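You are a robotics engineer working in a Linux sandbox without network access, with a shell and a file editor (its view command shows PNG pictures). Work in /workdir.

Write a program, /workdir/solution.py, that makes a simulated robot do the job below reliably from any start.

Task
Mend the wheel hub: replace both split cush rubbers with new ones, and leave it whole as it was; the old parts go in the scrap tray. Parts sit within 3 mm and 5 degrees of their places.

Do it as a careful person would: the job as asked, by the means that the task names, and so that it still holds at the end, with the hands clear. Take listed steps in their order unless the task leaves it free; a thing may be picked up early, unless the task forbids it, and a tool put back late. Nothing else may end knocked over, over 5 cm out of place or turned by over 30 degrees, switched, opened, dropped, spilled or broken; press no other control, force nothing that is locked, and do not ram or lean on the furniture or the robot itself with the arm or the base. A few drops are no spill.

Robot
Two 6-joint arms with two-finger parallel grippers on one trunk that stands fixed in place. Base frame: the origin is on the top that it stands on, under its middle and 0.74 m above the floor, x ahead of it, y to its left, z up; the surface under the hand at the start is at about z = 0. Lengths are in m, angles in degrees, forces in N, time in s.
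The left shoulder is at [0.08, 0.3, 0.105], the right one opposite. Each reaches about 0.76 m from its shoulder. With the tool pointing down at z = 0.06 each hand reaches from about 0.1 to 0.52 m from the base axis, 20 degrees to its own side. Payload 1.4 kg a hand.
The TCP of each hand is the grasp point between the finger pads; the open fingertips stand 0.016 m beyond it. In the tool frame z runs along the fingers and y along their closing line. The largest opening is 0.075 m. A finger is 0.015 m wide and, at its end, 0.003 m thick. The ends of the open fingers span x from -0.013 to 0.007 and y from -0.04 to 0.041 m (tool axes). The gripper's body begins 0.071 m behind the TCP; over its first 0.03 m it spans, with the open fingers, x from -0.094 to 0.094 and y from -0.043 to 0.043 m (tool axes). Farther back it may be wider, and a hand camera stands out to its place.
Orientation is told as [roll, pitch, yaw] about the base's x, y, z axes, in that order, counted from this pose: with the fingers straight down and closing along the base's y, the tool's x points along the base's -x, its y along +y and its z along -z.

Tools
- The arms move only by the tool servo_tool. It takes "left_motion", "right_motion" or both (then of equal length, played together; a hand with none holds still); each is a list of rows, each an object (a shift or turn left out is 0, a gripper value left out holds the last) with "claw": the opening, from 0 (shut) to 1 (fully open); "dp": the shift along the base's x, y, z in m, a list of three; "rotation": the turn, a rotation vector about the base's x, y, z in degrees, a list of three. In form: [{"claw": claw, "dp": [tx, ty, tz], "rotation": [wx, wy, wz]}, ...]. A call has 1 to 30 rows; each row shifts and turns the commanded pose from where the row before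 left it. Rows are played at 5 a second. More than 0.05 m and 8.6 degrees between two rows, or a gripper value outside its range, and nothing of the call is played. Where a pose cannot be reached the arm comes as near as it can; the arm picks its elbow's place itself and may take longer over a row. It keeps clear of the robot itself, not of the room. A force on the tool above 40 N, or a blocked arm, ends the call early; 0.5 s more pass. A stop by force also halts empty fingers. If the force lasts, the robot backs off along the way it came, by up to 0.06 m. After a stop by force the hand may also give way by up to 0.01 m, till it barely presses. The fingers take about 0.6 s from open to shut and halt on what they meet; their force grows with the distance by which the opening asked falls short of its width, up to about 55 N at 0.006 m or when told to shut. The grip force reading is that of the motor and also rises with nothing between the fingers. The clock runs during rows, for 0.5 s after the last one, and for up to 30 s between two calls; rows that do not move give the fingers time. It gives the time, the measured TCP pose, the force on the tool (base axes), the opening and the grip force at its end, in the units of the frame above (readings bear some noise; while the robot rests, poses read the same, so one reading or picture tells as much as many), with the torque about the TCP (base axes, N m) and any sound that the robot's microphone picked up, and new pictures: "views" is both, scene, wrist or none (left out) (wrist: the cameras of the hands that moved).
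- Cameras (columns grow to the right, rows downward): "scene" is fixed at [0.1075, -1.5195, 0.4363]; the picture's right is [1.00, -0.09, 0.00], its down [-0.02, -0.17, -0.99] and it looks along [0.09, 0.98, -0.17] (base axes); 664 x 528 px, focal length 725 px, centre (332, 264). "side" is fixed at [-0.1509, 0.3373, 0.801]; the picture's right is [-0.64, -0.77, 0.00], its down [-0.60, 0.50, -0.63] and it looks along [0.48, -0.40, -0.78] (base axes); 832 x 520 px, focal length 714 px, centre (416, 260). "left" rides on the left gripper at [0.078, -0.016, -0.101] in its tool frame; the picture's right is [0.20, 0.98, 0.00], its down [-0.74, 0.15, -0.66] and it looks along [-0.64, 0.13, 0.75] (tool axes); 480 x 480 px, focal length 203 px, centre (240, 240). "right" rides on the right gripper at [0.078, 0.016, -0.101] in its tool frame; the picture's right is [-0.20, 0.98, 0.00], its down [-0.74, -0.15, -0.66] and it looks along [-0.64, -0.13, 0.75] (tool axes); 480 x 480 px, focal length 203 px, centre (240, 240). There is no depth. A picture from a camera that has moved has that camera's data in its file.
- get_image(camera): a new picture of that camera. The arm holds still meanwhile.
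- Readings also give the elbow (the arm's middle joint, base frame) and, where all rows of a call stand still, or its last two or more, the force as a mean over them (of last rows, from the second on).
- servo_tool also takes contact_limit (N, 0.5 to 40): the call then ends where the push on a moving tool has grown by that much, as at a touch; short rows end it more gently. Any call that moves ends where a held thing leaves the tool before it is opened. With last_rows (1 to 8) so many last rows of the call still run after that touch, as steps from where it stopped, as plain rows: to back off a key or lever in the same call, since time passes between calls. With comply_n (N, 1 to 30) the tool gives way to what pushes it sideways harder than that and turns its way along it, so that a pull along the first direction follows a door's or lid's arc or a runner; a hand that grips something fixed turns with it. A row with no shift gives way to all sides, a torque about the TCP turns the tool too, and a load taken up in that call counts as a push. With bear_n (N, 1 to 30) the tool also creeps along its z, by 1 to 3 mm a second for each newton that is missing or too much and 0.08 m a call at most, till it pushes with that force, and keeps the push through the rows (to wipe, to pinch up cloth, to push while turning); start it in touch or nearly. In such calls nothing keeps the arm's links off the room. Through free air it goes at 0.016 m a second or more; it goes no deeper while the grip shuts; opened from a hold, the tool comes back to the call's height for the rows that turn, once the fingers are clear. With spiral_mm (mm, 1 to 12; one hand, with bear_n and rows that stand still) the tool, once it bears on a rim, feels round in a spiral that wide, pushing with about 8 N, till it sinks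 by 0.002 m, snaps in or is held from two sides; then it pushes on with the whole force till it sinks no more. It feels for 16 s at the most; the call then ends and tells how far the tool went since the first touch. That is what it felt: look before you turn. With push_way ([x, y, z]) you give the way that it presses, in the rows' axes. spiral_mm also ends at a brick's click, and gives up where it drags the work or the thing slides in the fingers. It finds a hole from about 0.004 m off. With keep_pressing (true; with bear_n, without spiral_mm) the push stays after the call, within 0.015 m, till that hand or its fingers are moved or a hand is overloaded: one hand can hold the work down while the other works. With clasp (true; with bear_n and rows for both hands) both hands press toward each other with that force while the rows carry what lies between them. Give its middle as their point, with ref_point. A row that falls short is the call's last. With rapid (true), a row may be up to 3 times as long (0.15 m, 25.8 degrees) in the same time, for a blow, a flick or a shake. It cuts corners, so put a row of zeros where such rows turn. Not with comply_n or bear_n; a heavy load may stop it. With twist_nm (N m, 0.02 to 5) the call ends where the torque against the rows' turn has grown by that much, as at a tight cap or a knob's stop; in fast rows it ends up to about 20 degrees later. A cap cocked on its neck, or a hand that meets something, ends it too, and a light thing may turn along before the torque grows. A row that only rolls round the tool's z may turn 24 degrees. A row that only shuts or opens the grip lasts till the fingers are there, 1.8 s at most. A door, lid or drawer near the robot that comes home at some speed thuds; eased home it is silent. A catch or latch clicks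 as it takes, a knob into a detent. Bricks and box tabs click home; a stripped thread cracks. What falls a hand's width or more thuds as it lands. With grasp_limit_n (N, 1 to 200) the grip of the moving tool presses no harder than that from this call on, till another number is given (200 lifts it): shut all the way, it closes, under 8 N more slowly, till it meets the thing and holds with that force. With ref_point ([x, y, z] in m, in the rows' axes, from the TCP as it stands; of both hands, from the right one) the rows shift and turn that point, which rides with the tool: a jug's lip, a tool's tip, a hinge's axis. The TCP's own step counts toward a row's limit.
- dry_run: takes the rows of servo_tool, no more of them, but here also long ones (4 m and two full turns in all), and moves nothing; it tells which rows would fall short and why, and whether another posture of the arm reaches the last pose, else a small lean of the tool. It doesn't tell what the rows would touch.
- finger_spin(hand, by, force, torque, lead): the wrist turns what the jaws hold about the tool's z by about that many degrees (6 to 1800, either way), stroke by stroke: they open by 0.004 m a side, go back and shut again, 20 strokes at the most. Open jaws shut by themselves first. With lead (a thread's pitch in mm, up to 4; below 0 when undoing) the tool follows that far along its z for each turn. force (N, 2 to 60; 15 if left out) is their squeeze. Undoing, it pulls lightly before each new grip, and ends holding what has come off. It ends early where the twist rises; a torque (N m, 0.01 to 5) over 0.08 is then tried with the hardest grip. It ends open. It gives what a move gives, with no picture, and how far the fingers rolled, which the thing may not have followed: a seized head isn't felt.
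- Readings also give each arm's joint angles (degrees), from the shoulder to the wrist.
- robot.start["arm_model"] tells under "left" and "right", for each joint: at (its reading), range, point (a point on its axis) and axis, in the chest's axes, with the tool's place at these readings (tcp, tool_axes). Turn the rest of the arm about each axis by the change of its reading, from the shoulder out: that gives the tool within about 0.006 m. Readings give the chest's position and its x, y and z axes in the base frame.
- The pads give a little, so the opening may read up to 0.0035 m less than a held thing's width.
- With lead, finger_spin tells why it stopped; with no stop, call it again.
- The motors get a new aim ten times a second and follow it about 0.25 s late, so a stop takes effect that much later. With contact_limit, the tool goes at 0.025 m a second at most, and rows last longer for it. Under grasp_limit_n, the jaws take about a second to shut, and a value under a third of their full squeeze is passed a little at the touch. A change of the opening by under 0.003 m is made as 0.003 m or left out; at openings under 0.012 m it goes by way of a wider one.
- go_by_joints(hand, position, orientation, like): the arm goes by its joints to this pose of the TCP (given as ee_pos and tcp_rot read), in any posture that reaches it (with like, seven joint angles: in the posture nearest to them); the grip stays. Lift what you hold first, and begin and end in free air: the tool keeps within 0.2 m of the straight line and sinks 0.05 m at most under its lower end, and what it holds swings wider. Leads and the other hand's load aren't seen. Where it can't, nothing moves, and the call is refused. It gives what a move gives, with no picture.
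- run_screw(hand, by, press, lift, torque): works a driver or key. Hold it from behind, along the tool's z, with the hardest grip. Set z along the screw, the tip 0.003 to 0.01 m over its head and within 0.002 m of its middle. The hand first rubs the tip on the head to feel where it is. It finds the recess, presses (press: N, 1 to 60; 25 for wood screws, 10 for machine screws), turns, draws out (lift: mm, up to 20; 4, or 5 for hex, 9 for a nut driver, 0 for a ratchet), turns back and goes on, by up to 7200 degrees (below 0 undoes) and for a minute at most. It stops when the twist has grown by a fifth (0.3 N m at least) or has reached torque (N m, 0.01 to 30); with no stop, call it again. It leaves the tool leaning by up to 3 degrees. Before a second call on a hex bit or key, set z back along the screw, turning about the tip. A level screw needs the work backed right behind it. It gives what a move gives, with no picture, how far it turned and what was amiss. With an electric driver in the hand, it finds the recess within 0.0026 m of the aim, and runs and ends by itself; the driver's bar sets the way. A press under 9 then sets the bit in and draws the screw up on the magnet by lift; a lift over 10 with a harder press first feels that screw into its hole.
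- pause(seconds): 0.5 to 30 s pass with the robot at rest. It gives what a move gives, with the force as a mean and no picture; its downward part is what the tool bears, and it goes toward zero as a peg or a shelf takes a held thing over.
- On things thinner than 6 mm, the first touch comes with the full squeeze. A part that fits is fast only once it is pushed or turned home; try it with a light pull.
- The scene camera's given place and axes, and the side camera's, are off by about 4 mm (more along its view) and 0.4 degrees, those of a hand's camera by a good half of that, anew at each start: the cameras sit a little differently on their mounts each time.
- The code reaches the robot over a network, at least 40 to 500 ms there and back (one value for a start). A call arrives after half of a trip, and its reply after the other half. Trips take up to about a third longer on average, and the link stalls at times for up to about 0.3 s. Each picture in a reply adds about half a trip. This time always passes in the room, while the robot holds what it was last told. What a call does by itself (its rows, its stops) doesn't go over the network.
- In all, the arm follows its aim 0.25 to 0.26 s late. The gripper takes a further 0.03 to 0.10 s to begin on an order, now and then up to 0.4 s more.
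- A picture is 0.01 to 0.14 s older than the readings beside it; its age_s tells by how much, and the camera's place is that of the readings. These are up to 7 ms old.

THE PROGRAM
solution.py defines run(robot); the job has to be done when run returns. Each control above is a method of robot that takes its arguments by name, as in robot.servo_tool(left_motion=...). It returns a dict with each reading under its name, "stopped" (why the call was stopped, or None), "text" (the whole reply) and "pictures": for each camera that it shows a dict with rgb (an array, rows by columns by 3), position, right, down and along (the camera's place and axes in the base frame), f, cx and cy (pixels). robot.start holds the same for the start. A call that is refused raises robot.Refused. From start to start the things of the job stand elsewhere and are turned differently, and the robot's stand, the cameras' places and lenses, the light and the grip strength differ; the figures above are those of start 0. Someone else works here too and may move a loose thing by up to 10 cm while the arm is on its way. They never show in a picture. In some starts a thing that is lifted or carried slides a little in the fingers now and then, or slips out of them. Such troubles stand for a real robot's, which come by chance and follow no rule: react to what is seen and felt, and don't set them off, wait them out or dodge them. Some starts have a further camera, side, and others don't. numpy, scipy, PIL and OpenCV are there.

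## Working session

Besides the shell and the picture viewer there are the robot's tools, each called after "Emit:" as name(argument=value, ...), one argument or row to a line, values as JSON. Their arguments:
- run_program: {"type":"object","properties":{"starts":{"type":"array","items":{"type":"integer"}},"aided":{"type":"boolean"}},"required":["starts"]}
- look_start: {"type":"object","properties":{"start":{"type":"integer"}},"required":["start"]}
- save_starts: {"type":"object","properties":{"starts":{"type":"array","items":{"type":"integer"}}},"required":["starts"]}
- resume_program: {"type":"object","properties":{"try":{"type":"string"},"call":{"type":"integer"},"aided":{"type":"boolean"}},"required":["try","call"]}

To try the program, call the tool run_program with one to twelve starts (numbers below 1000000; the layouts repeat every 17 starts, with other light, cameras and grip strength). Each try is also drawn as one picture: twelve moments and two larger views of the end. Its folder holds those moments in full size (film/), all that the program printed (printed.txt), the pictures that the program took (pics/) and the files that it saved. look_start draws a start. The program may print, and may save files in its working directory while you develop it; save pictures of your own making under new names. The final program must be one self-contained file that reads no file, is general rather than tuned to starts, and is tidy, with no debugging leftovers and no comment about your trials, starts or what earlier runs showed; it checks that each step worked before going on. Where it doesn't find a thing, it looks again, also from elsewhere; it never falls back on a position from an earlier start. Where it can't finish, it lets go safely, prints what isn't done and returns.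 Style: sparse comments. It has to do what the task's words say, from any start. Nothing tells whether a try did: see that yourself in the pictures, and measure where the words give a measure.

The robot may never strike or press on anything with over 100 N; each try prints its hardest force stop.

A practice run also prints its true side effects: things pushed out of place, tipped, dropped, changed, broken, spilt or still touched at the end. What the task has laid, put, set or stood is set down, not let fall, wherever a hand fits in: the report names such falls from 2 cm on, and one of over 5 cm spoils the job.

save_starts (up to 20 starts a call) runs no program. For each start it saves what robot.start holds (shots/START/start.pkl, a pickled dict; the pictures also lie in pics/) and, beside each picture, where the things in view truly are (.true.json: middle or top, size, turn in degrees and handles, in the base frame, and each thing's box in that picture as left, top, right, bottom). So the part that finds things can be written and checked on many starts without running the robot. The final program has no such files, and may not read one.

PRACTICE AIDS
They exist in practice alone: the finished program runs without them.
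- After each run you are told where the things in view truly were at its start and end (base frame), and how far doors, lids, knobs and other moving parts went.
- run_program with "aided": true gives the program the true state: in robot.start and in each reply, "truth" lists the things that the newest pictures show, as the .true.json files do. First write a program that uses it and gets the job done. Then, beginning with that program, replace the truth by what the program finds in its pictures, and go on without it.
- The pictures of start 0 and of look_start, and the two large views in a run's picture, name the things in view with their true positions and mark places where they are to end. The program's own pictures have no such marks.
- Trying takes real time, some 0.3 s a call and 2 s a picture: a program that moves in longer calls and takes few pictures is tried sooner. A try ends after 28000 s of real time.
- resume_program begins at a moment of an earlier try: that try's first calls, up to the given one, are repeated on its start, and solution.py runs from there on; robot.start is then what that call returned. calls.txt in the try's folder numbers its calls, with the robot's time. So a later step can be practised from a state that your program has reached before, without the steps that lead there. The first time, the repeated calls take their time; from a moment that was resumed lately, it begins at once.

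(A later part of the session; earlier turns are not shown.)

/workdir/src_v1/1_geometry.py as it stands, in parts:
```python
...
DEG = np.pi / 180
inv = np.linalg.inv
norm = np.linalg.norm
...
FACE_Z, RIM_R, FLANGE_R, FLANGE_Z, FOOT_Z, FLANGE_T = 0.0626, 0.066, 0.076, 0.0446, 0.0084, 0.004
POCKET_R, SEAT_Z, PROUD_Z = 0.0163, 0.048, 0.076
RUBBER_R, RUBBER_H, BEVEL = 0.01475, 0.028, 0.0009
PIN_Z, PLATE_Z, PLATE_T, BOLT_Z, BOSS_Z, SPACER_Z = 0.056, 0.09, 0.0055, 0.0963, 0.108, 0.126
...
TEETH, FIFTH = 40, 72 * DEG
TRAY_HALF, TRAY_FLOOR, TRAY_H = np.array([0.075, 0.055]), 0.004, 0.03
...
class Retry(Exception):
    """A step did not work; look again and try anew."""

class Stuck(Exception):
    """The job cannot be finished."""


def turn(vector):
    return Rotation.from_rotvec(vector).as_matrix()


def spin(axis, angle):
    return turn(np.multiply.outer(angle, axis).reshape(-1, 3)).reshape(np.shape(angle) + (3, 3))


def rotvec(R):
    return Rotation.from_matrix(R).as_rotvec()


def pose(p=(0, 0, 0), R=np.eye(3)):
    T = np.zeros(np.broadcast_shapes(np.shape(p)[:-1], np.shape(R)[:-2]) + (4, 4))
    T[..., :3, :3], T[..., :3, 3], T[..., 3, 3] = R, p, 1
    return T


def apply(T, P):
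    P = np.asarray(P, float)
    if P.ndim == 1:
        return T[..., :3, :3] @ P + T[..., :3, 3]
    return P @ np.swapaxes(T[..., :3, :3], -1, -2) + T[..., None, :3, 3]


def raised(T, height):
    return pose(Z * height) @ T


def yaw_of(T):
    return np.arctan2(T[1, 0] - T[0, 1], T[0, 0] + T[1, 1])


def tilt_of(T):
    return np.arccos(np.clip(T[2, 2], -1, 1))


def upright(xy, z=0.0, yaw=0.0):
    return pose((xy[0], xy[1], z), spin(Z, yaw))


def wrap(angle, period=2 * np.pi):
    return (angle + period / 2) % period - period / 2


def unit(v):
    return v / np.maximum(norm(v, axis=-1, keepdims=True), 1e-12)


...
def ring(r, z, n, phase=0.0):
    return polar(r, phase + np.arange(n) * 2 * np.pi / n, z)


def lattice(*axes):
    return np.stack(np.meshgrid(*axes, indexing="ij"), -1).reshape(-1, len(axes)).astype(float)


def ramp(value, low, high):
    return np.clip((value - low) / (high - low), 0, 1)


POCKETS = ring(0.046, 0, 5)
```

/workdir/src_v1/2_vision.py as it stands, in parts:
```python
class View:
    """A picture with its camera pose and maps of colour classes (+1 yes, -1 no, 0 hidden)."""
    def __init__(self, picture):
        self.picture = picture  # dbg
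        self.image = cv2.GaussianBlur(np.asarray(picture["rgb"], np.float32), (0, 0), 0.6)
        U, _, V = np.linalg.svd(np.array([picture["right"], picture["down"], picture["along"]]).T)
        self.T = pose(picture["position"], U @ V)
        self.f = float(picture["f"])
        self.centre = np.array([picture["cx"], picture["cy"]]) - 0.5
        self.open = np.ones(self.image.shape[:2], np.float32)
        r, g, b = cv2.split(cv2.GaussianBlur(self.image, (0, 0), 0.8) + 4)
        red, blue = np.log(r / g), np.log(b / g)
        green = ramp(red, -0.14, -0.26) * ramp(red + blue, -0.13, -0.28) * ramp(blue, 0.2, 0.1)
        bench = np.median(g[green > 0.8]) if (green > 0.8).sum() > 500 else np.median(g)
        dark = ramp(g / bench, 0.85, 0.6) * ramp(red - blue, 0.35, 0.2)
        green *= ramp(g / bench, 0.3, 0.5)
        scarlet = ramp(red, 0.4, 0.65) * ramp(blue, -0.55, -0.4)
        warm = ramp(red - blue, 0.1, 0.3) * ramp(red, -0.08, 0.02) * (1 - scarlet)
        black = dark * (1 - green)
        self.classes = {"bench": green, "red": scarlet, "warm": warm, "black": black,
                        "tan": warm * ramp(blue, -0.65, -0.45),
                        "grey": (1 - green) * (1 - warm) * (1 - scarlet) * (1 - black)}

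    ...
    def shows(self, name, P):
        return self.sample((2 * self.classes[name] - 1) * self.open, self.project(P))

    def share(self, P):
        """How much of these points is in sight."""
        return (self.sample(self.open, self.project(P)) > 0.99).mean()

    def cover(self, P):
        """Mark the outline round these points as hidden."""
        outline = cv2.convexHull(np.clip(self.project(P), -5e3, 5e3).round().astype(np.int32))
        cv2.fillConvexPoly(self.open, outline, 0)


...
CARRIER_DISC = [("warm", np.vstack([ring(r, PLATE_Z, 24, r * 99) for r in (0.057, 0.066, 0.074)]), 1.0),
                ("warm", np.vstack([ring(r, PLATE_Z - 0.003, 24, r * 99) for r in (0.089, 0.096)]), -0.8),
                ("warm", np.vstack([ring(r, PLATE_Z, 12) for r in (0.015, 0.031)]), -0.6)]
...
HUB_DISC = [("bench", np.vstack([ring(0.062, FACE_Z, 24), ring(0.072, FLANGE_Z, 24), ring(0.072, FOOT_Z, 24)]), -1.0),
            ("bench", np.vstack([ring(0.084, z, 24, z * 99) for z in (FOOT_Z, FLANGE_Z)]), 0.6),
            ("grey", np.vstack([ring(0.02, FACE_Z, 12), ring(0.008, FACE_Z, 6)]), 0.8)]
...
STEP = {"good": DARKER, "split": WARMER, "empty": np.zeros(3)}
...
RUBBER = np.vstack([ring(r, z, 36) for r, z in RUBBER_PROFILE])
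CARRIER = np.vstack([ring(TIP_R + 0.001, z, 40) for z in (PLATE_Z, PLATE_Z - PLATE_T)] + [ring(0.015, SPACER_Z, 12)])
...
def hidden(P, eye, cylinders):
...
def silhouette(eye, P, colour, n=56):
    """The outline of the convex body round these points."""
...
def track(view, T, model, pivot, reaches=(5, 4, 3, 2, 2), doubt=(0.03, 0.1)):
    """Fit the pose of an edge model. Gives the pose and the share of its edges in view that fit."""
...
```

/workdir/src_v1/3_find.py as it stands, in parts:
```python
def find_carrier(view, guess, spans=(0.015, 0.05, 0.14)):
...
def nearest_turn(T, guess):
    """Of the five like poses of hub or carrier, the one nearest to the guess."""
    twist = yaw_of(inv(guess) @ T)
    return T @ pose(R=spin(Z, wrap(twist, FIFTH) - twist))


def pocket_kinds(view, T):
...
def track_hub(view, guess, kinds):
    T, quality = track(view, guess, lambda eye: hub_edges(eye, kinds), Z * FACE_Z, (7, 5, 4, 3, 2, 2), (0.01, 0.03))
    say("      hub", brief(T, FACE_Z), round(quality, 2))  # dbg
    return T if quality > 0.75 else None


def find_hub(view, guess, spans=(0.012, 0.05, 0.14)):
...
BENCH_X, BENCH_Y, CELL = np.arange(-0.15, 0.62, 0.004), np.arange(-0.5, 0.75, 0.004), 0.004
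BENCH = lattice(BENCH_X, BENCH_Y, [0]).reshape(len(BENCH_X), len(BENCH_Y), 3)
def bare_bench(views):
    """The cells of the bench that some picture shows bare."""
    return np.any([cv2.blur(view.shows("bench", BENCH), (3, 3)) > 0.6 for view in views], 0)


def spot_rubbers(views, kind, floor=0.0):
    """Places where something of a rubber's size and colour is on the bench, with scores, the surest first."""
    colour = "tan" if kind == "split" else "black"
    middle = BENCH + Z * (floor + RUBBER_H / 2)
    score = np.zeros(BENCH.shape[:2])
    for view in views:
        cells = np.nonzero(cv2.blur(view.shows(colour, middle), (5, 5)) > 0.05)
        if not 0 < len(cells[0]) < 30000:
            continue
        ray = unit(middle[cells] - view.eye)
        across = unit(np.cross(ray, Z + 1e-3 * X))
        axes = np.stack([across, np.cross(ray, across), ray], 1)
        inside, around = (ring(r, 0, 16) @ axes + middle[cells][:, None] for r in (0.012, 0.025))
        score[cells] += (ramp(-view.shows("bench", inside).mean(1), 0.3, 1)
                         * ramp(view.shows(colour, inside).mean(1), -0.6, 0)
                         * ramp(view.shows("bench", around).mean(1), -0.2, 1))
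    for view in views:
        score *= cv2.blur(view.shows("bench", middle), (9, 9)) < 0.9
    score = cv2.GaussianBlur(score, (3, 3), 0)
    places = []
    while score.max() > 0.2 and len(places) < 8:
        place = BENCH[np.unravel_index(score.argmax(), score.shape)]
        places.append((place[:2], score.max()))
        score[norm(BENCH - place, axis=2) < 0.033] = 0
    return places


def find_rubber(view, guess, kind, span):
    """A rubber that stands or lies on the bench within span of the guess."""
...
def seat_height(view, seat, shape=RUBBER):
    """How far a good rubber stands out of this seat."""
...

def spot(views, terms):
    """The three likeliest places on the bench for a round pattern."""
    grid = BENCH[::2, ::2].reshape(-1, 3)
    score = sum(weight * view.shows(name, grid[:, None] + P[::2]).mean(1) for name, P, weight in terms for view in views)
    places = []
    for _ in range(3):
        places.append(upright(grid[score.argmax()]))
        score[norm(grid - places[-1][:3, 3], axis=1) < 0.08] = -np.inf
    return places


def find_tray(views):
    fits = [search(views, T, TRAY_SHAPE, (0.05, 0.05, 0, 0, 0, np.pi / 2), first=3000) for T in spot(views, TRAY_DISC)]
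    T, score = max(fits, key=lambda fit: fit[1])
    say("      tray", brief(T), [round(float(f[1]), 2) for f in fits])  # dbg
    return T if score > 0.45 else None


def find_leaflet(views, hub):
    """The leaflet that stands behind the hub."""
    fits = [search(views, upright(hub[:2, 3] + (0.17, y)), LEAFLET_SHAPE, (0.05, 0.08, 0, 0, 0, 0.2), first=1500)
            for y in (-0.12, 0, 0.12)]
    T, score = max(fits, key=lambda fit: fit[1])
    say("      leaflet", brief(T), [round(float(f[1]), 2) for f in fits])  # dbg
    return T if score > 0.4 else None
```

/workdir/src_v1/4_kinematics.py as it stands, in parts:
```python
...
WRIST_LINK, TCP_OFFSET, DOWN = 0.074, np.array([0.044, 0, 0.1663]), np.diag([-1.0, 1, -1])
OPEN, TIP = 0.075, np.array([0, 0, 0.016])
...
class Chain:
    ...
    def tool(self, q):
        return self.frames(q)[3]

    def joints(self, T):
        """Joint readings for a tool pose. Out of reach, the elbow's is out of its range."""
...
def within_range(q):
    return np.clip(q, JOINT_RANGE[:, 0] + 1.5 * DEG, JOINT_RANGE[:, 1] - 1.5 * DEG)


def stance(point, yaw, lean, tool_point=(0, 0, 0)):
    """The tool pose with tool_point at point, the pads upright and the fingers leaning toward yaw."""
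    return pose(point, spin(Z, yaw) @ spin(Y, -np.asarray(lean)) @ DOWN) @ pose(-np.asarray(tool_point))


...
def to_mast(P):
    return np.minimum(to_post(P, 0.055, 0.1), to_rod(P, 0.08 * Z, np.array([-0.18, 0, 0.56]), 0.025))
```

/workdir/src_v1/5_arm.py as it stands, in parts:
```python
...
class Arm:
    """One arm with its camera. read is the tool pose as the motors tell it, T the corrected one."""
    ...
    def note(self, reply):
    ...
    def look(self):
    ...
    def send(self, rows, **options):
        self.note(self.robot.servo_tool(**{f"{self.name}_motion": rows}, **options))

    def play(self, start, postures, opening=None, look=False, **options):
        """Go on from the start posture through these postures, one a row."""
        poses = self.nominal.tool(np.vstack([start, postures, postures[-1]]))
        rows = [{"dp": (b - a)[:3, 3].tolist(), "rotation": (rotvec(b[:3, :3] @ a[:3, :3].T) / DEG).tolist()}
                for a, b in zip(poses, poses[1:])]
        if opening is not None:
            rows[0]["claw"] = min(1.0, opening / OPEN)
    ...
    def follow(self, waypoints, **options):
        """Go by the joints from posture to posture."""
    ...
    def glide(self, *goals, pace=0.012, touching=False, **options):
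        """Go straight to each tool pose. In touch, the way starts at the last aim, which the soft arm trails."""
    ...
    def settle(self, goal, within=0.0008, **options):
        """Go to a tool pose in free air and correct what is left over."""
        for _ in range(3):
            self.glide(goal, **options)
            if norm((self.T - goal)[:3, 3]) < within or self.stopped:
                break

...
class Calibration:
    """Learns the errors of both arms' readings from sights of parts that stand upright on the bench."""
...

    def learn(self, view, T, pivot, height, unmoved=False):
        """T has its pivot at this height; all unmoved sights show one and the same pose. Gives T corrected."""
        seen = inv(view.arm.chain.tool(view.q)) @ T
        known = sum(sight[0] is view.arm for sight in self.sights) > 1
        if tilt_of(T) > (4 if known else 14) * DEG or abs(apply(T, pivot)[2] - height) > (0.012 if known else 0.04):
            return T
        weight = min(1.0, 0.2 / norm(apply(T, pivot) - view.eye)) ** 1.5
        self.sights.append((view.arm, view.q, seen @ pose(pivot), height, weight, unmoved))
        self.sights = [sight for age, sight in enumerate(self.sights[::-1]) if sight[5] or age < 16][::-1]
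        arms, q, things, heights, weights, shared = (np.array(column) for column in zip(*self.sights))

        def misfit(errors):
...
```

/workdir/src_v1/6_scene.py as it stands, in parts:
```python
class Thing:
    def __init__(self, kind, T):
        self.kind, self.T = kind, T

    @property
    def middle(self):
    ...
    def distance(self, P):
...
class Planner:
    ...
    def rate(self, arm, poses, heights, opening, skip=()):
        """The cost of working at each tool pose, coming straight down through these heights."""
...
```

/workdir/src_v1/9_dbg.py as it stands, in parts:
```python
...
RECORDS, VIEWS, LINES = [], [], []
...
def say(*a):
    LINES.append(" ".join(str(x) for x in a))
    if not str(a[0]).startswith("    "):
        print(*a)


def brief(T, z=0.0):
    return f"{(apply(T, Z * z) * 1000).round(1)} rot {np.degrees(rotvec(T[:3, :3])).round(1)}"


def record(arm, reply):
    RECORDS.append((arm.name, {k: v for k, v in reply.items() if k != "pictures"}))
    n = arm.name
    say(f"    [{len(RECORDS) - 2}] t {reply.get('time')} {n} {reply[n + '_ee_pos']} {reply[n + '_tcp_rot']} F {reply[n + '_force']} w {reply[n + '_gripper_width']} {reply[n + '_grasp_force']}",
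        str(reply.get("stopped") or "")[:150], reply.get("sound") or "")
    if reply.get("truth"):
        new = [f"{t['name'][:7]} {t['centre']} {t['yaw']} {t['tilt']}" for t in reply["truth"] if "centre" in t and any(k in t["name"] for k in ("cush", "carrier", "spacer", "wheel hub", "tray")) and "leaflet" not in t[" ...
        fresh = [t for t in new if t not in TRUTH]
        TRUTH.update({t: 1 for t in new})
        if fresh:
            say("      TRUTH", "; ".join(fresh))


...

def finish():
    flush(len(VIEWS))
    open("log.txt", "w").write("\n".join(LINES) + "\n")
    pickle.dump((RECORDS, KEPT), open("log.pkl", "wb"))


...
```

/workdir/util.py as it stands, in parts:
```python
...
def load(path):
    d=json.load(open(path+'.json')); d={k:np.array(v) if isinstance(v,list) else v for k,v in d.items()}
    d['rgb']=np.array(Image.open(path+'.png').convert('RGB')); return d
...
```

View /workdir/v/m.png

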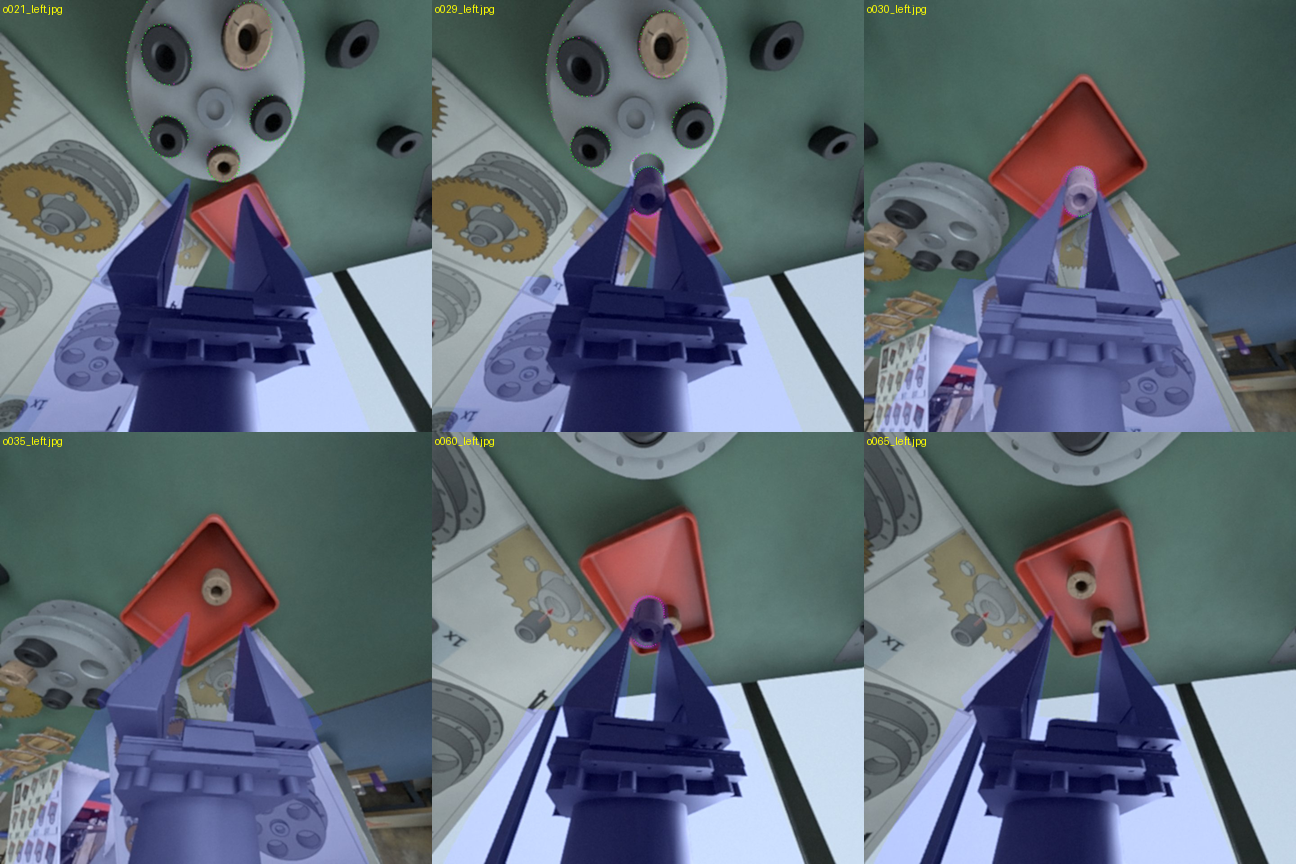

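```bash
cd /workdir && rm -f o0*.jpg o-01_right.jpg && rm src/7_job.py && python3 - <<'EOF'
import re
def sub(f,a,b,n=1):
    s=open(f).read(); assert a in s,(f,a); open(f,'w').write(s.replace(a,b,n))
sub('src/1_geometry.py','''class Stuck(Exception):''','''class Dropped(Retry):
    """What an arm held has left its fingers."""


class Stuck(Exception):''')
sub('src/1_geometry.py','''def pose(p=(0, 0, 0)''','''def swing(a, b):
    """The rotation vector that turns the axis a onto the nearer end of the axis b."""
    b = b if a @ b >= 0 else -b
    return unit(np.cross(a, b)) * np.arccos(min(1.0, a @ b))


def pose(p=(0, 0, 0)''')
sub('src/1_geometry.py','POCKETS = ring(0.046, 0, 5)','POCKETS, MIDDLE = ring(0.046, 0, 5), Z * RUBBER_H / 2')
sub('src/3_find.py','''def spot_rubbers(views, kind, floor=0.0):
    """Places where something of a rubber's size and colour is on the bench, with scores, the surest first."""
    colour = "tan" if kind == "split" else "black"
    middle = BENCH + Z * (floor + RUBBER_H / 2)''','''def spot_rubbers(views, kind, ground="bench"):
    """Places where something of a rubber's size and colour is on this ground, with scores, the surest first."""
    colour = "tan" if kind == "split" else "black"
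    middle = BENCH + MIDDLE + Z * TRAY_FLOOR * (ground == "red")''')
s=open('src/3_find.py').read()
s=s.replace('ramp(-view.shows("bench", inside)','ramp(-view.shows(ground, inside)').replace('ramp(view.shows("bench", around)','ramp(view.shows(ground, around)').replace('cv2.blur(view.shows("bench", middle), (9, 9))','cv2.blur(view.shows(ground, middle), (9, 9))')
s=s.replace('''def spot(views, terms):
    """The three likeliest places on the bench for a round pattern."""
    grid = BENCH[::2, ::2].reshape(-1, 3)''','''def spot(views, terms, height=0.0):
    """The three likeliest places over the bench for a round pattern."""
    grid = BENCH[::2, ::2].reshape(-1, 3) + Z * height''').replace('places.append(upright(grid[score.argmax()]))','places.append(pose(grid[score.argmax()]))')
open('src/3_find.py','w').write(s)
sub('src/5_arm.py','''        self.note(self.robot.servo_tool(**{f"{self.name}_motion": rows}, **options))
''','''        self.note(self.robot.servo_tool(**{f"{self.name}_motion": rows}, **options))
        if self.load is None:
            return
        if self.stopped:
            self.note({**self.robot.pause(seconds=1.0), "stopped": self.stopped})
        if self.width < (0.04 if self.load.kind == "carrier" else 0.016):
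            raise Dropped(f"the fingers do not hold the {self.load}")
''')
sub('src/6_scene.py','''        self.kind, self.T = kind, T

''','''        self.kind, self.T, self.missing = kind, T, False

    def __str__(self):
        return self.kind + " rubber" * (self.kind in ("good", "split"))

''')
EOF
cat > src/7_bench.py <<'EOF'


PERCHES = [(40, 0.22, 0.22, 25), (45, 0.17, 0.18, 5), (-25, 0.17, 0.18, 10), (95, 0.15, 0.18, 5),
           (5, 0.22, 0.22, 25), (70, 0.22, 0.22, 25), (-95, 0.15, 0.18, 5)]
YAWS = np.arange(-180, 180, 10) * DEG


class Bench(Planner):
    """What is known of the things on the bench, and the ways of looking at them."""

    def __init__(self, robot):
        super().__init__([Arm(robot, "left"), Arm(robot, "right")])
        self.robot, self.calibration = robot, Calibration(self.arms)
        self.hub = self.carrier = self.tray = self.leaflet = None
        self.bare = np.zeros(BENCH.shape[:2], bool)
        self.kinds, self.closed = [None] * 5, True

    def add(self, kind, T):
        self.things.append(Thing(kind, T))
        return self.things[-1]

    def seat(self, pocket):
        return self.hub.T @ pose(POCKETS[pocket] + Z * SEAT_Z)

    def in_tray(self, place):
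        return (np.abs(apply(inv(self.tray.T), place)[:2]) < TRAY_HALF).all()

    def scrapped(self):
        return [thing for thing in self.things if thing.kind == "split" and self.in_tray(thing.middle)]

    def loose(self, kind):
        return [thing for thing in self.things if thing.kind == kind and thing not in self.scrapped()]

    def free(self, place):
        P = np.r_[place, 0.005]
        bases = any(abs(P[0] - arm.nominal.base[0]) < 0.05 and abs(P[1] - arm.nominal.base[1]) < 0.115 for arm in self.arms)
        return not bases and to_mast(P) > 0.01 and all(thing.distance(P) > 0.005 for thing in self.things)

    def travel(self, arm, q, opening=None, look=True):
        route = self.route(arm, q, max(arm.width, opening or 0))
        if route is None:
            raise Retry("there is no clear way for the arm")
        arm.follow(route, opening=None if arm.load else opening, look=look)
        if norm((arm.read - arm.nominal.tool(q))[:3, 3]) > 0.02:
            raise Retry("the arm did not get where it was sent")

    def hover(self, arm, goal, height, opening=None, look=True):
        other = self.arms[arm is self.arms[0]]
        if norm(other.q - other.home) > 0.15:
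            self.travel(other, other.home, look=False)
        self.travel(arm, within_range(arm.chain.joints(raised(goal, height))), opening, look)

    def look_round(self, wanted, found, views=(), perches=PERCHES):
        """Look from more and more places until the views show what is wanted."""
        views = list(views)
        for perch in perches:
            for arm in self.arms:
                if arm.load is None or arm.load is not self.carrier:
                    try:
                        self.hover(arm, arm.chain.tool(arm.chain.perch(*perch)), 0, OPEN)
                        views.append(arm.look())
                    except Dropped:
                        raise
                    except Retry as trouble:
                        say("    perch", trouble)  # dbg
                        continue
            self.bare |= bare_bench(views)
            if found(views):
                return views
        raise Stuck(f"the {wanted} is not to be seen")

    def survey(self):
        fixed = [View(picture) for name, picture in self.robot.start["pictures"].items() if name not in ("left", "right")]
        first, views = [arm.look() for arm in self.arms], []
        for arm in self.arms:
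            up = within_range(arm.chain.joints(raised(arm.T, max(0, 0.16 - arm.T[2, 3]))))
            arm.follow([up, arm.chain.perch(0, *PERCHES[0][1:]), arm.chain.perch(*PERCHES[0])], look=True)
            views.append(arm.look())
        views = fixed + views
        if not self.spot_carrier(views):
            views = self.look_round("hub", self.spot_carrier, views, PERCHES[1:])
        for view in first + views:
            if view.arm:
                view.T = view.arm.chain.tool(view.q) @ view.mount
        self.leaflet = self.add("leaflet", find_leaflet(first + views[len(fixed):], self.hub.T))
        if not self.spot_tray(views):
            views = self.look_round("tray", self.spot_tray, views, PERCHES[1:])
        self.look_round("pair of new rubbers", lambda views: self.spot_loose(views, "good", 2), views, PERCHES[1:])

    def spot_carrier(self, views):
        first = self.carrier is None
        for height in (0,) if self.closed else (-PIN_Z, 0):
            for guess in spot(views, CARRIER_DISC, height):
                seen = False
                for view in views[-2:]:
                    T = find_carrier(view, guess, (0.03, 0.06))
                    if T is not None:
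                        seen, guess = True, self.calibration.learn(view, T, Z * PLATE_Z, PLATE_Z + height, unmoved=first)
                if seen:
                    if first:
                        self.carrier, self.hub = self.add("carrier", guess), self.add("hub", guess)
                    self.carrier.T = nearest_turn(guess, self.carrier.T)
                    if self.closed:
                        self.hub.T = self.carrier.T
                    return True
        return False

    def spot_hub(self, views):
        for guess, view in itertools.product(spot(views, HUB_DISC), views[-2:]):
            T = find_hub(view, guess, (0.03,))
            if T is not None:
                self.hub.T, self.kinds = nearest_turn(T, self.hub.T), [None] * 5
                return True
        return False

    def spot_tray(self, views):
        T = find_tray(views)
        if T is None:
            return False
        self.tray = self.tray or self.add("tray", T)
        T = T @ pose(R=spin(Z, np.pi * (T[:3, 0] @ self.tray.T[:3, 0] < 0)))
        for thing in [self.tray] + self.scrapped():
            thing.T = T @ inv(self.tray.T) @ thing.T if thing is not self.tray else thing.T
        self.tray.T = T
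        return True

    def spot_loose(self, views, kind, count):
        """Note the rubbers of this kind that are on the bench; tells whether there are so many."""
        self.things = [thing for thing in self.things if thing not in self.loose(kind)]
        for place, score in spot_rubbers(views, kind):
            say("      spot", place, round(score, 2), self.free(place))  # dbg
            if score > 0.6 and self.free(place) and len(self.loose(kind)) < count:
                self.add(kind, upright(place))
        return len(self.loose(kind)) == count

    def see_carrier(self, arm, learn=True):
        view = arm.look()
        T = find_carrier(view, self.carrier.T)
        if T is None:
            self.carrier.missing = True
            raise Retry("the carrier is not in sight")
        if learn and view.share(apply(T, CARRIER)) > 0.6:
            T = self.calibration.learn(view, T, Z * PLATE_Z, PLATE_Z - PIN_Z * (not self.closed))
        say("      share", round(view.share(apply(T, CARRIER)), 2))  # dbg
        self.carrier.T = T
        if self.closed:
            self.hub.T = T
        return T

    def see_hub(self, view):
        T = track_hub(view, self.hub.T, self.kinds) if any(self.kinds) else None
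        if T is None:
            T = find_hub(view, self.hub.T)
            if T is None:
                self.hub.missing = True
                raise Retry("the hub is not in sight")
        self.hub.T = T if view.arm.load else self.calibration.learn(view, T, Z * FACE_Z, FACE_Z)
        return self.hub.T

    def see_rubber(self, arm, rubber):
        T = find_rubber(arm.look(), rubber.middle, rubber.kind, 0.13)
        if T is None:
            self.things.remove(rubber)
            raise Retry(f"the {rubber} is not in sight")
        return pose(apply(T, MIDDLE), turn(swing(rubber.T[:3, 2], T[:3, 2])) @ rubber.T[:3, :3]) @ pose(-MIDDLE)

    def see_load(self, arm):
        """Measure how the thing sits in the fingers. Gives the view with that thing marked as hidden."""
        view, guess = arm.look(), arm.T @ arm.hold
        if arm.load is self.carrier:
            T = find_carrier(view, guess, (0.015, 0.03))
            if T is None:
                raise Retry("the carrier is not seen in the fingers")
        else:
            P = squashed(arm)
            T, quality = track(view, guess, lambda eye: silhouette(eye, P, STEP[arm.load.kind]), MIDDLE,
                               (6, 4, 3, 2, 2), (0.001, 0.002))
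            say("      held", round(quality, 2), brief(inv(guess) @ T))  # dbg
        view.cover(apply(T, CARRIER if arm.load is self.carrier else RUBBER * 1.05))
        arm.load.T, arm.hold = T, inv(arm.T) @ T
        say("      hold", brief(arm.hold), "world", brief(T))  # dbg
        return view


def squashed(arm):
    """The shape of the rubber that the fingers squeeze."""
    across = inv(arm.hold)[:3, 1]
    return RUBBER - np.outer(RUBBER @ across, across) * max(0, 1 - (arm.width + 0.0007) / (2 * RUBBER_R))
EOF
cat > src/8_job.py <<'EOF'


LEANS = np.array([0, 8, 16, 26, 38]) * DEG
RUBBER_GAP, CARRIER_GAP, GRIP_DEPTH = 0.042, 0.06, 0.009
SOFT_GRIP, FULL_GRIP = 16, 200
NUDGES = np.array([(0, 0), (1, 0), (-1, 0), (0, 1), (0, -1), (2, 0), (-2, 0)]) * 0.0022
RELAY_COST = 4.0


def onto(tool, hold, target):
    """The tool pose, turned as little as can be, that stands a held rubber on the target."""
    T = pose(R=turn(swing((tool @ hold)[:3, 2], target[:3, 2]))) @ tool
    return pose(apply(target, MIDDLE) - apply(T @ hold, MIDDLE)) @ T


def resting(hold, places, yaws):
    """Tool poses that rest a held rubber on these places, as upright as a lean of the tool allows."""
    lean = swing(DOWN @ hold[:3, 2], Z)
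    R = turn(lean * min(1, LEANS[-1] / max(norm(lean), 1e-6)) * (norm(lean) < 70 * DEG)) @ DOWN
    tilt = norm(swing(R @ hold[:3, 2], Z))
    rise = RUBBER_H / 2 * np.cos(tilt) + RUBBER_R * np.sin(tilt)
    return (pose(places[:, None] + Z * rise, spin(Z, yaws) @ R) @ pose(-apply(hold, MIDDLE))).reshape(-1, 4, 4)


class Job(Bench):
    checked = False

    def best(self, arm, poses, hover, opening, skip, extra=0.0):
        cost = self.rate(arm, poses, (0, hover), opening, skip) + extra
        return cost.min(), poses[cost.argmin()]

    def seize(self, arm, thing, grip, see, heights, opening, force):
        """Come down on a thing, looking at each height. grip is the tool pose for where it is thought to be."""
        local = inv(thing.T) @ grip
        self.hover(arm, grip, heights[0], opening)
        for height in heights[1:] + (0,):
            planned, thing.T = thing.T, see()
            if norm((thing.T - planned)[:3, 3]) > 0.02 or norm(rotvec(thing.T[:3, :3] @ planned[:3, :3].T)) > 15 * DEG:
                raise Retry(f"the {thing} is not where it was thought to be")
            if height:
                arm.glide(raised(thing.T @ local, height), look=True)
        arm.settle(thing.T @ local, 0.0012, contact_limit=12)
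        if norm((arm.T - thing.T @ local)[:3, 3]) > 0.004:
            raise Retry(f"the fingers did not get round the {thing}")
        arm.grip(0, force)
        arm.load, arm.hold = thing, inv(arm.T) @ thing.T
        if thing not in self.things:
            self.things.append(thing)

    def let_go(self, arm, rise):
        thing, arm.load = arm.load, None
        thing.T = arm.T @ arm.hold
        arm.grip(CARRIER_GAP if thing is self.carrier else RUBBER_GAP)
        arm.glide(raised(arm.T, rise), look=True)

    def take_carrier(self):
        T = self.carrier.T
        yaw, lean = lattice(yaw_of(T) + np.arange(40) * FIFTH / 8, LEANS).T
        grips = T @ stance(Z * 0.094, yaw - yaw_of(T), lean, TIP - 0.002 * X)
        over_hub = norm((T - self.hub.T)[:2, 3]) < 0.15
        options = []
        for arm in self.arms:
            cost = 4 * lean + 0.5 * np.abs(wrap(yaw - yaw_of(T) - np.pi, FIFTH))
            if self.checked:
                cost += self.rate(arm, self.hub.T @ inv(T) @ grips, (0, 0.035), CARRIER_GAP, (self.hub, self.carrier))
            cost, grip = self.best(arm, grips, 0.04, CARRIER_GAP, (self.carrier, self.hub)[:1 + over_hub], cost)
            if np.isfinite(cost) and not self.checked:
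                cost += self.parking(arm, inv(grip) @ T)[0]
            options.append((cost, arm, grip))
        cost, arm, grip = min(options, key=lambda option: option[0])
        say("  take carrier", arm.name, [round(float(o[0]), 2) for o in options], (arm.chain.joints(grip) / DEG).round())  # dbg
        if not np.isfinite(cost):
            raise Retry("no arm reaches the carrier")
        if self.checked:
            self.hover(arm, self.hub.T @ inv(T) @ grip, 0.025, OPEN)
            self.see_hub(arm.look())
        self.seize(arm, self.carrier, grip, lambda: self.see_carrier(arm), (0.05, 0.016), CARRIER_GAP, FULL_GRIP)
        self.closed = False
        goal = raised(arm.T, 0.036)
        arm.glide(goal, pace=0.006)
        say("  lift", arm.force)  # dbg
        arm.glide(goal, look=True)
        self.see_load(arm)

    def open_places(self, radius, spacing, skip):
        """Bare places on the bench for a thing of this radius, near the hub, and their costs."""
        room = cv2.distanceTransform(self.bare.astype(np.uint8), cv2.DIST_L2, 5)[::spacing, ::spacing] * CELL
        P, room = BENCH[::spacing, ::spacing][room > radius], room[room > radius]
        gap = np.min([thing.distance(P) - (thing.kind == "good") * 0.025 for thing in self.things if thing is not skip], 0)
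        cost = 3 * norm(P - self.hub.T[:3, 3], axis=1) + 2 * ramp(np.minimum(gap, room + 0.01), radius + 0.045, radius) ** 2
        order = np.argsort(cost)
        order = order[gap[order] > radius][:120]
        return P[order], cost[order]

    def parking(self, arm, hold):
        P, cost = self.open_places(0.09, 4, self.carrier)
        if not len(P):
            return np.inf, None
        out = np.arctan2(*(P - arm.chain.base)[:, 1::-1].T)
        yaw = out[:, None] + np.array([0, -30, 30, -60, 60]) * DEG - yaw_of(inv(hold) @ pose(R=DOWN))
        places = pose(P[:, None] - Z * PIN_Z, spin(Z, yaw)).reshape(-1, 4, 4)
        return self.best(arm, places @ inv(hold), 0.09, CARRIER_GAP, (self.carrier,), np.repeat(cost, 5))

    def park(self, arm):
        cost, goal = self.parking(arm, arm.hold)
        if not np.isfinite(cost):
            raise Retry("there is no room for the carrier")
        place = goal @ arm.hold
        say("  park", brief(place), round(cost, 2))  # dbg
        self.hover(arm, goal, 0.045)
        self.see_load(arm)
        arm.glide(raised(place @ inv(arm.hold), 0.01))
        arm.glide(raised(place @ inv(arm.hold), -0.003), pace=0.004)
        self.let_go(arm, 0.06)
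        self.see_carrier(arm)

    def inspect(self, arms=None):
        """Look at the open hub from above."""
        options = []
        for arm in arms or self.arms:
            out = unit((self.hub.T[:3, 3] - arm.chain.base) * (1, 1, 0))
            cost, goal = self.best(arm, stance(self.hub.T[:3, 3] + 0.02 * out + 0.165 * Z, YAWS, 20 * DEG), 0, OPEN, ())
            options.append((cost + norm((arm.T - goal)[:3, 3]), arm, goal))
        _, arm, goal = min(options, key=lambda option: option[0])
        self.hover(arm, goal, 0, OPEN)
        view = arm.look()
        self.see_hub(view)
        seen = pocket_kinds(view, self.hub.T)
        say("  pockets", seen, self.kinds)  # dbg
        self.kinds = [old or new or "good" for old, new in zip(self.kinds, seen)]
        return view

    def destinations(self, kind):
        if kind == "good":
            return [self.seat(pocket) for pocket in range(5) if self.kinds[pocket] == "empty"]
        places = [self.tray.T @ pose((x, 0, TRAY_FLOOR)) for x in (0.028, -0.028, 0.042, -0.042)]
        return [T for T in places if all(thing.distance(T[:3, 3]) > 0.025 for thing in self.scrapped())][:2]

    def grasp(self, rubber, skip, targets):
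        """The cheapest arm and tool pose for taking a rubber that is then to go to one of the targets."""
        axis = rubber.T[:3, 2]
        options = []
        for arm, lean in itertools.product(self.arms, LEANS):
            if abs(axis[2]) > 0.7:
                tip = Z * (RUBBER_H / 2 - GRIP_DEPTH + 0.004 * np.sin(lean))
                grips = pose(rubber.middle, turn(swing(Z, axis))) @ stance(tip, YAWS, lean, TIP)
                places = np.vstack([stance(apply(T, MIDDLE + tip), YAWS, lean, TIP) for T in targets])
                onward = self.best(arm, places, 0.045, RUBBER_GAP, (self.hub, rubber))[0] + 4 * lean
            else:
                yaw, tilt = lattice(np.arctan2(axis[1], axis[0]) + [0, np.pi], [lean, -lean]).T
                grips = stance(rubber.middle, yaw, tilt, 0.011 * Z)
                onward = 4 * (lean if rubber.kind == "split" else LEANS[-1] - lean)
            cost, grip = self.best(arm, grips, 0.045, RUBBER_GAP, skip)
            options.append((cost + min(onward, RELAY_COST + lean), arm, grip))
        cost, arm, grip = min(options, key=lambda option: option[0])
        say("  grasp", rubber, arm.name, round(cost, 2), "lean", round(tilt_of(grip @ pose(R=DOWN)) / DEG), (arm.chain.joints(grip) / DEG).round())  # dbg
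        if not np.isfinite(cost):
            raise Retry(f"no arm reaches the {rubber}")
        return arm, grip

    def pull(self, pocket):
        rubber = Thing(self.kinds[pocket], self.seat(pocket))
        arm, grip = self.grasp(rubber, (self.hub,), self.destinations(rubber.kind) or [rubber.T])

        def see():
            self.see_hub(arm.look())
            return self.seat(pocket)

        self.seize(arm, rubber, grip, see, (0.045, 0.016), RUBBER_GAP, FULL_GRIP)
        start, self.kinds[pocket] = arm.T, None
        for height in (0.005, 0.01, 0.015, 0.02):  # dbg
            arm.glide(raised(start, height), pace=0.005, touching=True, look=height == 0.01)  # dbg
        say("  pull", [r[1][arm.name + "_force"][2] for r in RECORDS[-4:]])  # dbg
        arm.glide(raised(start, 0.045), pace=0.006, touching=True, look=True)
        self.kinds[pocket] = "empty"
        self.see_hub(self.see_load(arm))

    def pick(self, rubber):
        arm, grip = self.grasp(rubber, (rubber,), self.destinations(rubber.kind))
        if self.calibration.count(arm) < 3:
            self.inspect([arm])
        self.seize(arm, rubber, grip, lambda: self.see_rubber(arm, rubber), (0.09, 0.02), RUBBER_GAP, SOFT_GRIP)
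        arm.glide(raised(arm.T, 0.06), look=True)
        self.see_load(arm)

    def set_down(self, arm, goal):
        arm.glide(raised(goal, 0.035))
        arm.glide(raised(goal, 0.005))
        arm.glide(raised(goal, -0.003), pace=0.005, contact_limit=6)
        self.let_go(arm, 0.07)

    def set_aside(self, arm):
        rubber = arm.load
        P, cost = self.open_places(0.035, 5, rubber)
        goals = resting(arm.hold, P, YAWS[::3])
        cost, goal = self.best(arm, goals, 0.06, RUBBER_GAP, (rubber,), np.repeat(cost, len(YAWS[::3])))
        say("  set aside", brief(goal), round(cost, 2))  # dbg
        if not np.isfinite(cost):
            raise Retry(f"there is no room for the {rubber}")
        self.hover(arm, goal, 0.06, look=False)
        self.set_down(arm, goal)
        rubber.T = self.see_rubber(arm, rubber)

    def dump(self, arm):
        rubber = arm.load

        def plan():
            places = np.array([T[:3, 3] for T in self.destinations("split")])
            goals = resting(arm.hold, places, YAWS)
            return self.best(arm, goals, 0.045, RUBBER_GAP, (rubber,), 0.5 * norm(goals[:, :3, 0] - arm.T[:3, 0], axis=1))

        cost, goal = plan()
        if not np.isfinite(cost):
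            return self.set_aside(arm)
        self.hover(arm, goal, 0.07)
        before, hold = self.tray.T, arm.hold
        if not self.spot_tray([self.see_load(arm)]):
            self.tray.missing = True
            raise Retry("the tray is not in sight")
        if norm((self.tray.T - before)[:3, 3]) > 0.015 or abs(yaw_of(inv(before) @ self.tray.T)) > 10 * DEG:
            raise Retry("the tray is not where it was thought to be")
        self.set_down(arm, pose((self.tray.T - before)[:3, 3] + apply(goal @ hold, MIDDLE) - apply(goal @ arm.hold, MIDDLE)) @ goal)
        places = spot_rubbers([arm.look()], "split", "red")
        say("  in tray", [(place.round(3), round(score, 2)) for place, score in places], rubber.middle)  # dbg
        if not any(norm(place - rubber.middle[:2]) < 0.03 for place, _ in places):
            self.things.remove(rubber)
            raise Retry("the split rubber is not seen in the tray")

    def insert(self, arm):
        pockets = [pocket for pocket in range(5) if self.kinds[pocket] == "empty"]
        lean = norm(swing(arm.hold[:3, 2], Z))
        options = [(*self.best(arm, resting(arm.hold, self.seat(pocket)[None, :3, 3], YAWS), 0.045, RUBBER_GAP,
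                               (self.hub, arm.load)), pocket) for pocket in pockets]
        cost, goal, pocket = min(options, key=lambda option: option[0])
        say("  insert", pocket, round(cost, 2), round(lean / DEG))  # dbg
        if cost + 4 * lean > RELAY_COST + lean + 1:
            return self.set_aside(arm)

        def goal_now():
            before = self.hub.T
            if norm((self.see_hub(self.see_load(arm)) - before)[:3, 3]) > 0.02:
                raise Retry("the hub is not where it was thought to be")
            say("    in pocket frame", brief(inv(self.seat(pocket)) @ arm.load.T))  # dbg
            return onto(arm.T, arm.hold, self.seat(pocket))

        def height_now():
            view = arm.look()
            self.see_hub(view)
            return seat_height(view, pose(self.seat(pocket)[:3, 3], (arm.T @ arm.hold)[:3, :3]), squashed(arm))

        self.hover(arm, goal, 0.05)
        arm.glide(raised(goal_now(), 0.026), look=True)
        for nudge in NUDGES:
            goal = pose(arm.T[:3, :2] @ nudge * (1, 1, 0)) @ goal_now()
            self.kinds[pocket] = None
            arm.settle(raised(goal, 0.018))
            arm.glide(raised(goal, 0.01), pace=0.004, look=True)
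            before = height_now()
            arm.glide(raised(goal, 0.005), pace=0.003, touching=True, look=True)
            height = height_now()
            say("  entry", nudge, round(before * 1000, 1), round(height * 1000, 1), arm.force)  # dbg
            if height < before - 0.0007:
                break
            arm.glide(raised(goal, 0.024), touching=True, look=True)
            self.kinds[pocket] = "empty"
        else:
            return self.set_aside(arm)
        arm.grip(0, 35)
        for extra in (0.008, 0.011, 0.014):
            arm.glide(raised(goal, -extra), raised(goal, -0.001), pace=0.004, touching=True, look=True)
            height = height_now()
            say("  pushed", extra, round(height * 1000, 1), arm.force)  # dbg
            if height < 0.0006:
                break
        self.things.remove(arm.load)
        self.kinds[pocket] = "good"
        self.let_go(arm, 0.03)
        view = arm.look()
        self.see_hub(view)
        say("  seat error", round(1000 * seat_height(view, self.seat(pocket)), 1))  # dbg

    def check_hub(self):
        view = self.inspect()
        say("  seat errors", [round(1000 * seat_height(view, self.seat(pocket)), 1) for pocket in range(5)])  # dbg
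        self.checked = True

    def mount(self, arm):
        place = self.hub.T

        def pin_heights():
            self.see_load(arm)
            return apply(inv(place) @ self.carrier.T, POCKETS + Z * PIN_Z)[:, 2] - PIN_Z

        self.checked = False
        self.hover(arm, place @ inv(arm.hold), 0.035)
        for nudge in NUDGES:
            self.see_load(arm)
            goal = pose(arm.T[:3, :2] @ nudge * (1, 1, 0)) @ place @ inv(arm.hold)
            arm.settle(raised(goal, 0.025))
            arm.glide(raised(goal, 0.012), pace=0.004, look=True)
            heights = pin_heights()
            say("  mount", nudge, (heights * 1000).round(1), arm.force)  # dbg
            if heights.max() < 0.019:
                break
            arm.glide(raised(goal, 0.028), touching=True, look=True)
        for extra in (0.004, 0.007):
            if heights.max() > 0.019 or heights.max() < 0.0008:
                break
            goal = pose((goal @ arm.hold - place)[:3, 3] * (0, 0, -1)) @ goal
            arm.glide(raised(goal, -extra), raised(goal, -0.002), pace=0.004, touching=True, look=True)
            heights = pin_heights()
            say("  pushed", extra, (heights * 1000).round(1), arm.force)  # dbg
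        if np.abs(heights).max() > 0.003:
            arm.glide(raised(goal, 0.036), touching=True)
            raise Retry("the pins do not go into the rubbers")
        self.let_go(arm, 0.05)
        T = inv(place) @ self.see_carrier(arm, learn=False)
        say("  carrier", brief(T, PLATE_Z))  # dbg
        if abs(apply(T, Z * PLATE_Z)[2] - PLATE_Z) > 0.0025 or tilt_of(T) > 2.5 * DEG:
            raise Retry("the carrier does not sit home")
        self.checked = self.closed = True

    def step(self):
        """Do the next thing that is due."""
        arm = next((arm for arm in self.arms if arm.load), None)
        if arm and arm.load is self.carrier:
            return self.mount(arm) if self.checked else self.park(arm)
        for thing, found in ((self.carrier, self.spot_carrier), (self.hub, self.spot_hub), (self.tray, self.spot_tray)):
            if thing.missing:
                self.look_round(thing, found)
                thing.missing = False
                return None
        if arm:
            return self.dump(arm) if arm.load.kind == "split" else self.insert(arm)
        if norm((self.carrier.T - self.hub.T)[:2, 3]) < 0.15:
            return self.take_carrier()
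        if None in self.kinds:
            return self.inspect()
        if "split" in self.kinds:
            return self.pull(self.kinds.index("split"))
        for kind, count in (("split", 2 - len(self.scrapped())), ("good", self.kinds.count("empty"))):
            if count > 0 and not self.loose(kind):
                return self.look_round(f"{kind} rubber", lambda views: self.spot_loose(views, kind, count) or self.loose(kind))
            if count > 0:
                return self.pick(self.loose(kind)[0])
        return self.take_carrier() if self.checked else self.check_hub()

    def after_drop(self):
        arm = next(arm for arm in self.arms if arm.load)
        thing, arm.load = arm.load, None
        self.checked = False
        if thing is self.carrier:
            thing.missing = True
        else:
            self.things.remove(thing)
        arm.grip(CARRIER_GAP if thing is self.carrier else RUBBER_GAP)
        arm.glide(raised(arm.T, 0.05), look=True)
        arm.look()

    def work(self):
        self.survey()
        troubles = 0
        while not (self.closed and self.checked):
            try:
                self.step()
            except Retry as trouble:
                say("!", self.arms[0].robot and len(RECORDS) - 2, trouble)  # dbg
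                troubles += 1
                if troubles > 8:
                    raise Stuck(trouble)
                if isinstance(trouble, Dropped):
                    self.after_drop()
        for arm in self.arms:
            self.travel(arm, arm.home, look=False)


def run(robot):
    try:
        Job(robot).work()
    except Exception:
        import traceback
        say("!!", traceback.format_exc()[-500:])
    finish(robot)
EOF
python3 - <<'EOF'
def sub(f,a,b,n=1):
    s=open(f).read(); assert a in s,(f,a); open(f,'w').write(s.replace(a,b,n))
sub('src/5_arm.py','''    def learn(self, view, T, pivot, height, unmoved=False):''','''    def count(self, arm):
        return sum(sight[0] is arm for sight in self.sights)

    def learn(self, view, T, pivot, height, unmoved=False):''')
sub('src/5_arm.py','known = sum(sight[0] is view.arm for sight in self.sights) > 1','known = self.count(view.arm) > 1')
sub('src/2_vision.py','''        self.picture = picture  # dbg
''','''        self.picture = picture  # dbg
        self.arm = None
''')
sub('src/7_bench.py','''        for thing in [self.tray] + self.scrapped():
            thing.T = T @ inv(self.tray.T) @ thing.T if thing is not self.tray else thing.T
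''','''        for thing in self.scrapped():
            thing.T = T @ inv(self.tray.T) @ thing.T
''')
sub('src/7_bench.py','''        return [thing for thing in self.things if thing.kind == "split" and self.in_tray(thing.middle)]

    def loose(self, kind):
        return [thing for thing in self.things if thing.kind == kind and thing not in self.scrapped()]
''','''        return [thing for thing in self.lying("split") if self.in_tray(thing.middle)]

    def lying(self, kind):
        return [thing for thing in self.things if thing.kind == kind and all(thing is not arm.load for arm in self.arms)]

    def loose(self, kind):
        return [thing for thing in self.lying(kind) if thing not in self.scrapped()]
''')
sub('src/9_dbg.py','''    if not str(a[0]).startswith("    "):''','''    if str(a[0]).startswith("!"):''')
sub('src/9_dbg.py','''def finish():
''','''def finish(robot):
    last = robot.get_image(camera="scene")
    END = last.get("truth")
    say("    END", END)
''')
sub('src/9_dbg.py','''    if reply.get("truth"):''','''    if reply.get("stopped") or reply.get("sound"):
        say("   note", len(RECORDS) - 2, str(reply.get("stopped"))[:160], reply.get("sound"))
    if reply.get("truth"):''')
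EOF
cat > sm.py <<'EOF'
import sys,glob,re
for pre in sys.argv[1:]:
  for d in sorted(glob.glob(f'runs/{pre}*'),key=lambda d:(d[:8],int(d.split('start')[1].split('_')[0]))):
    print('==',d)
    for l in open(d+'/log.txt'):
        if not l.startswith('    '): print(re.sub(r' +',' ',l.rstrip()).replace('[ ','[').replace(', ',' ').replace('np.float64','').replace('array','')[:170])
EOF
python3 build.py && python3 -c "import solution"
```

```text
(no output)
```

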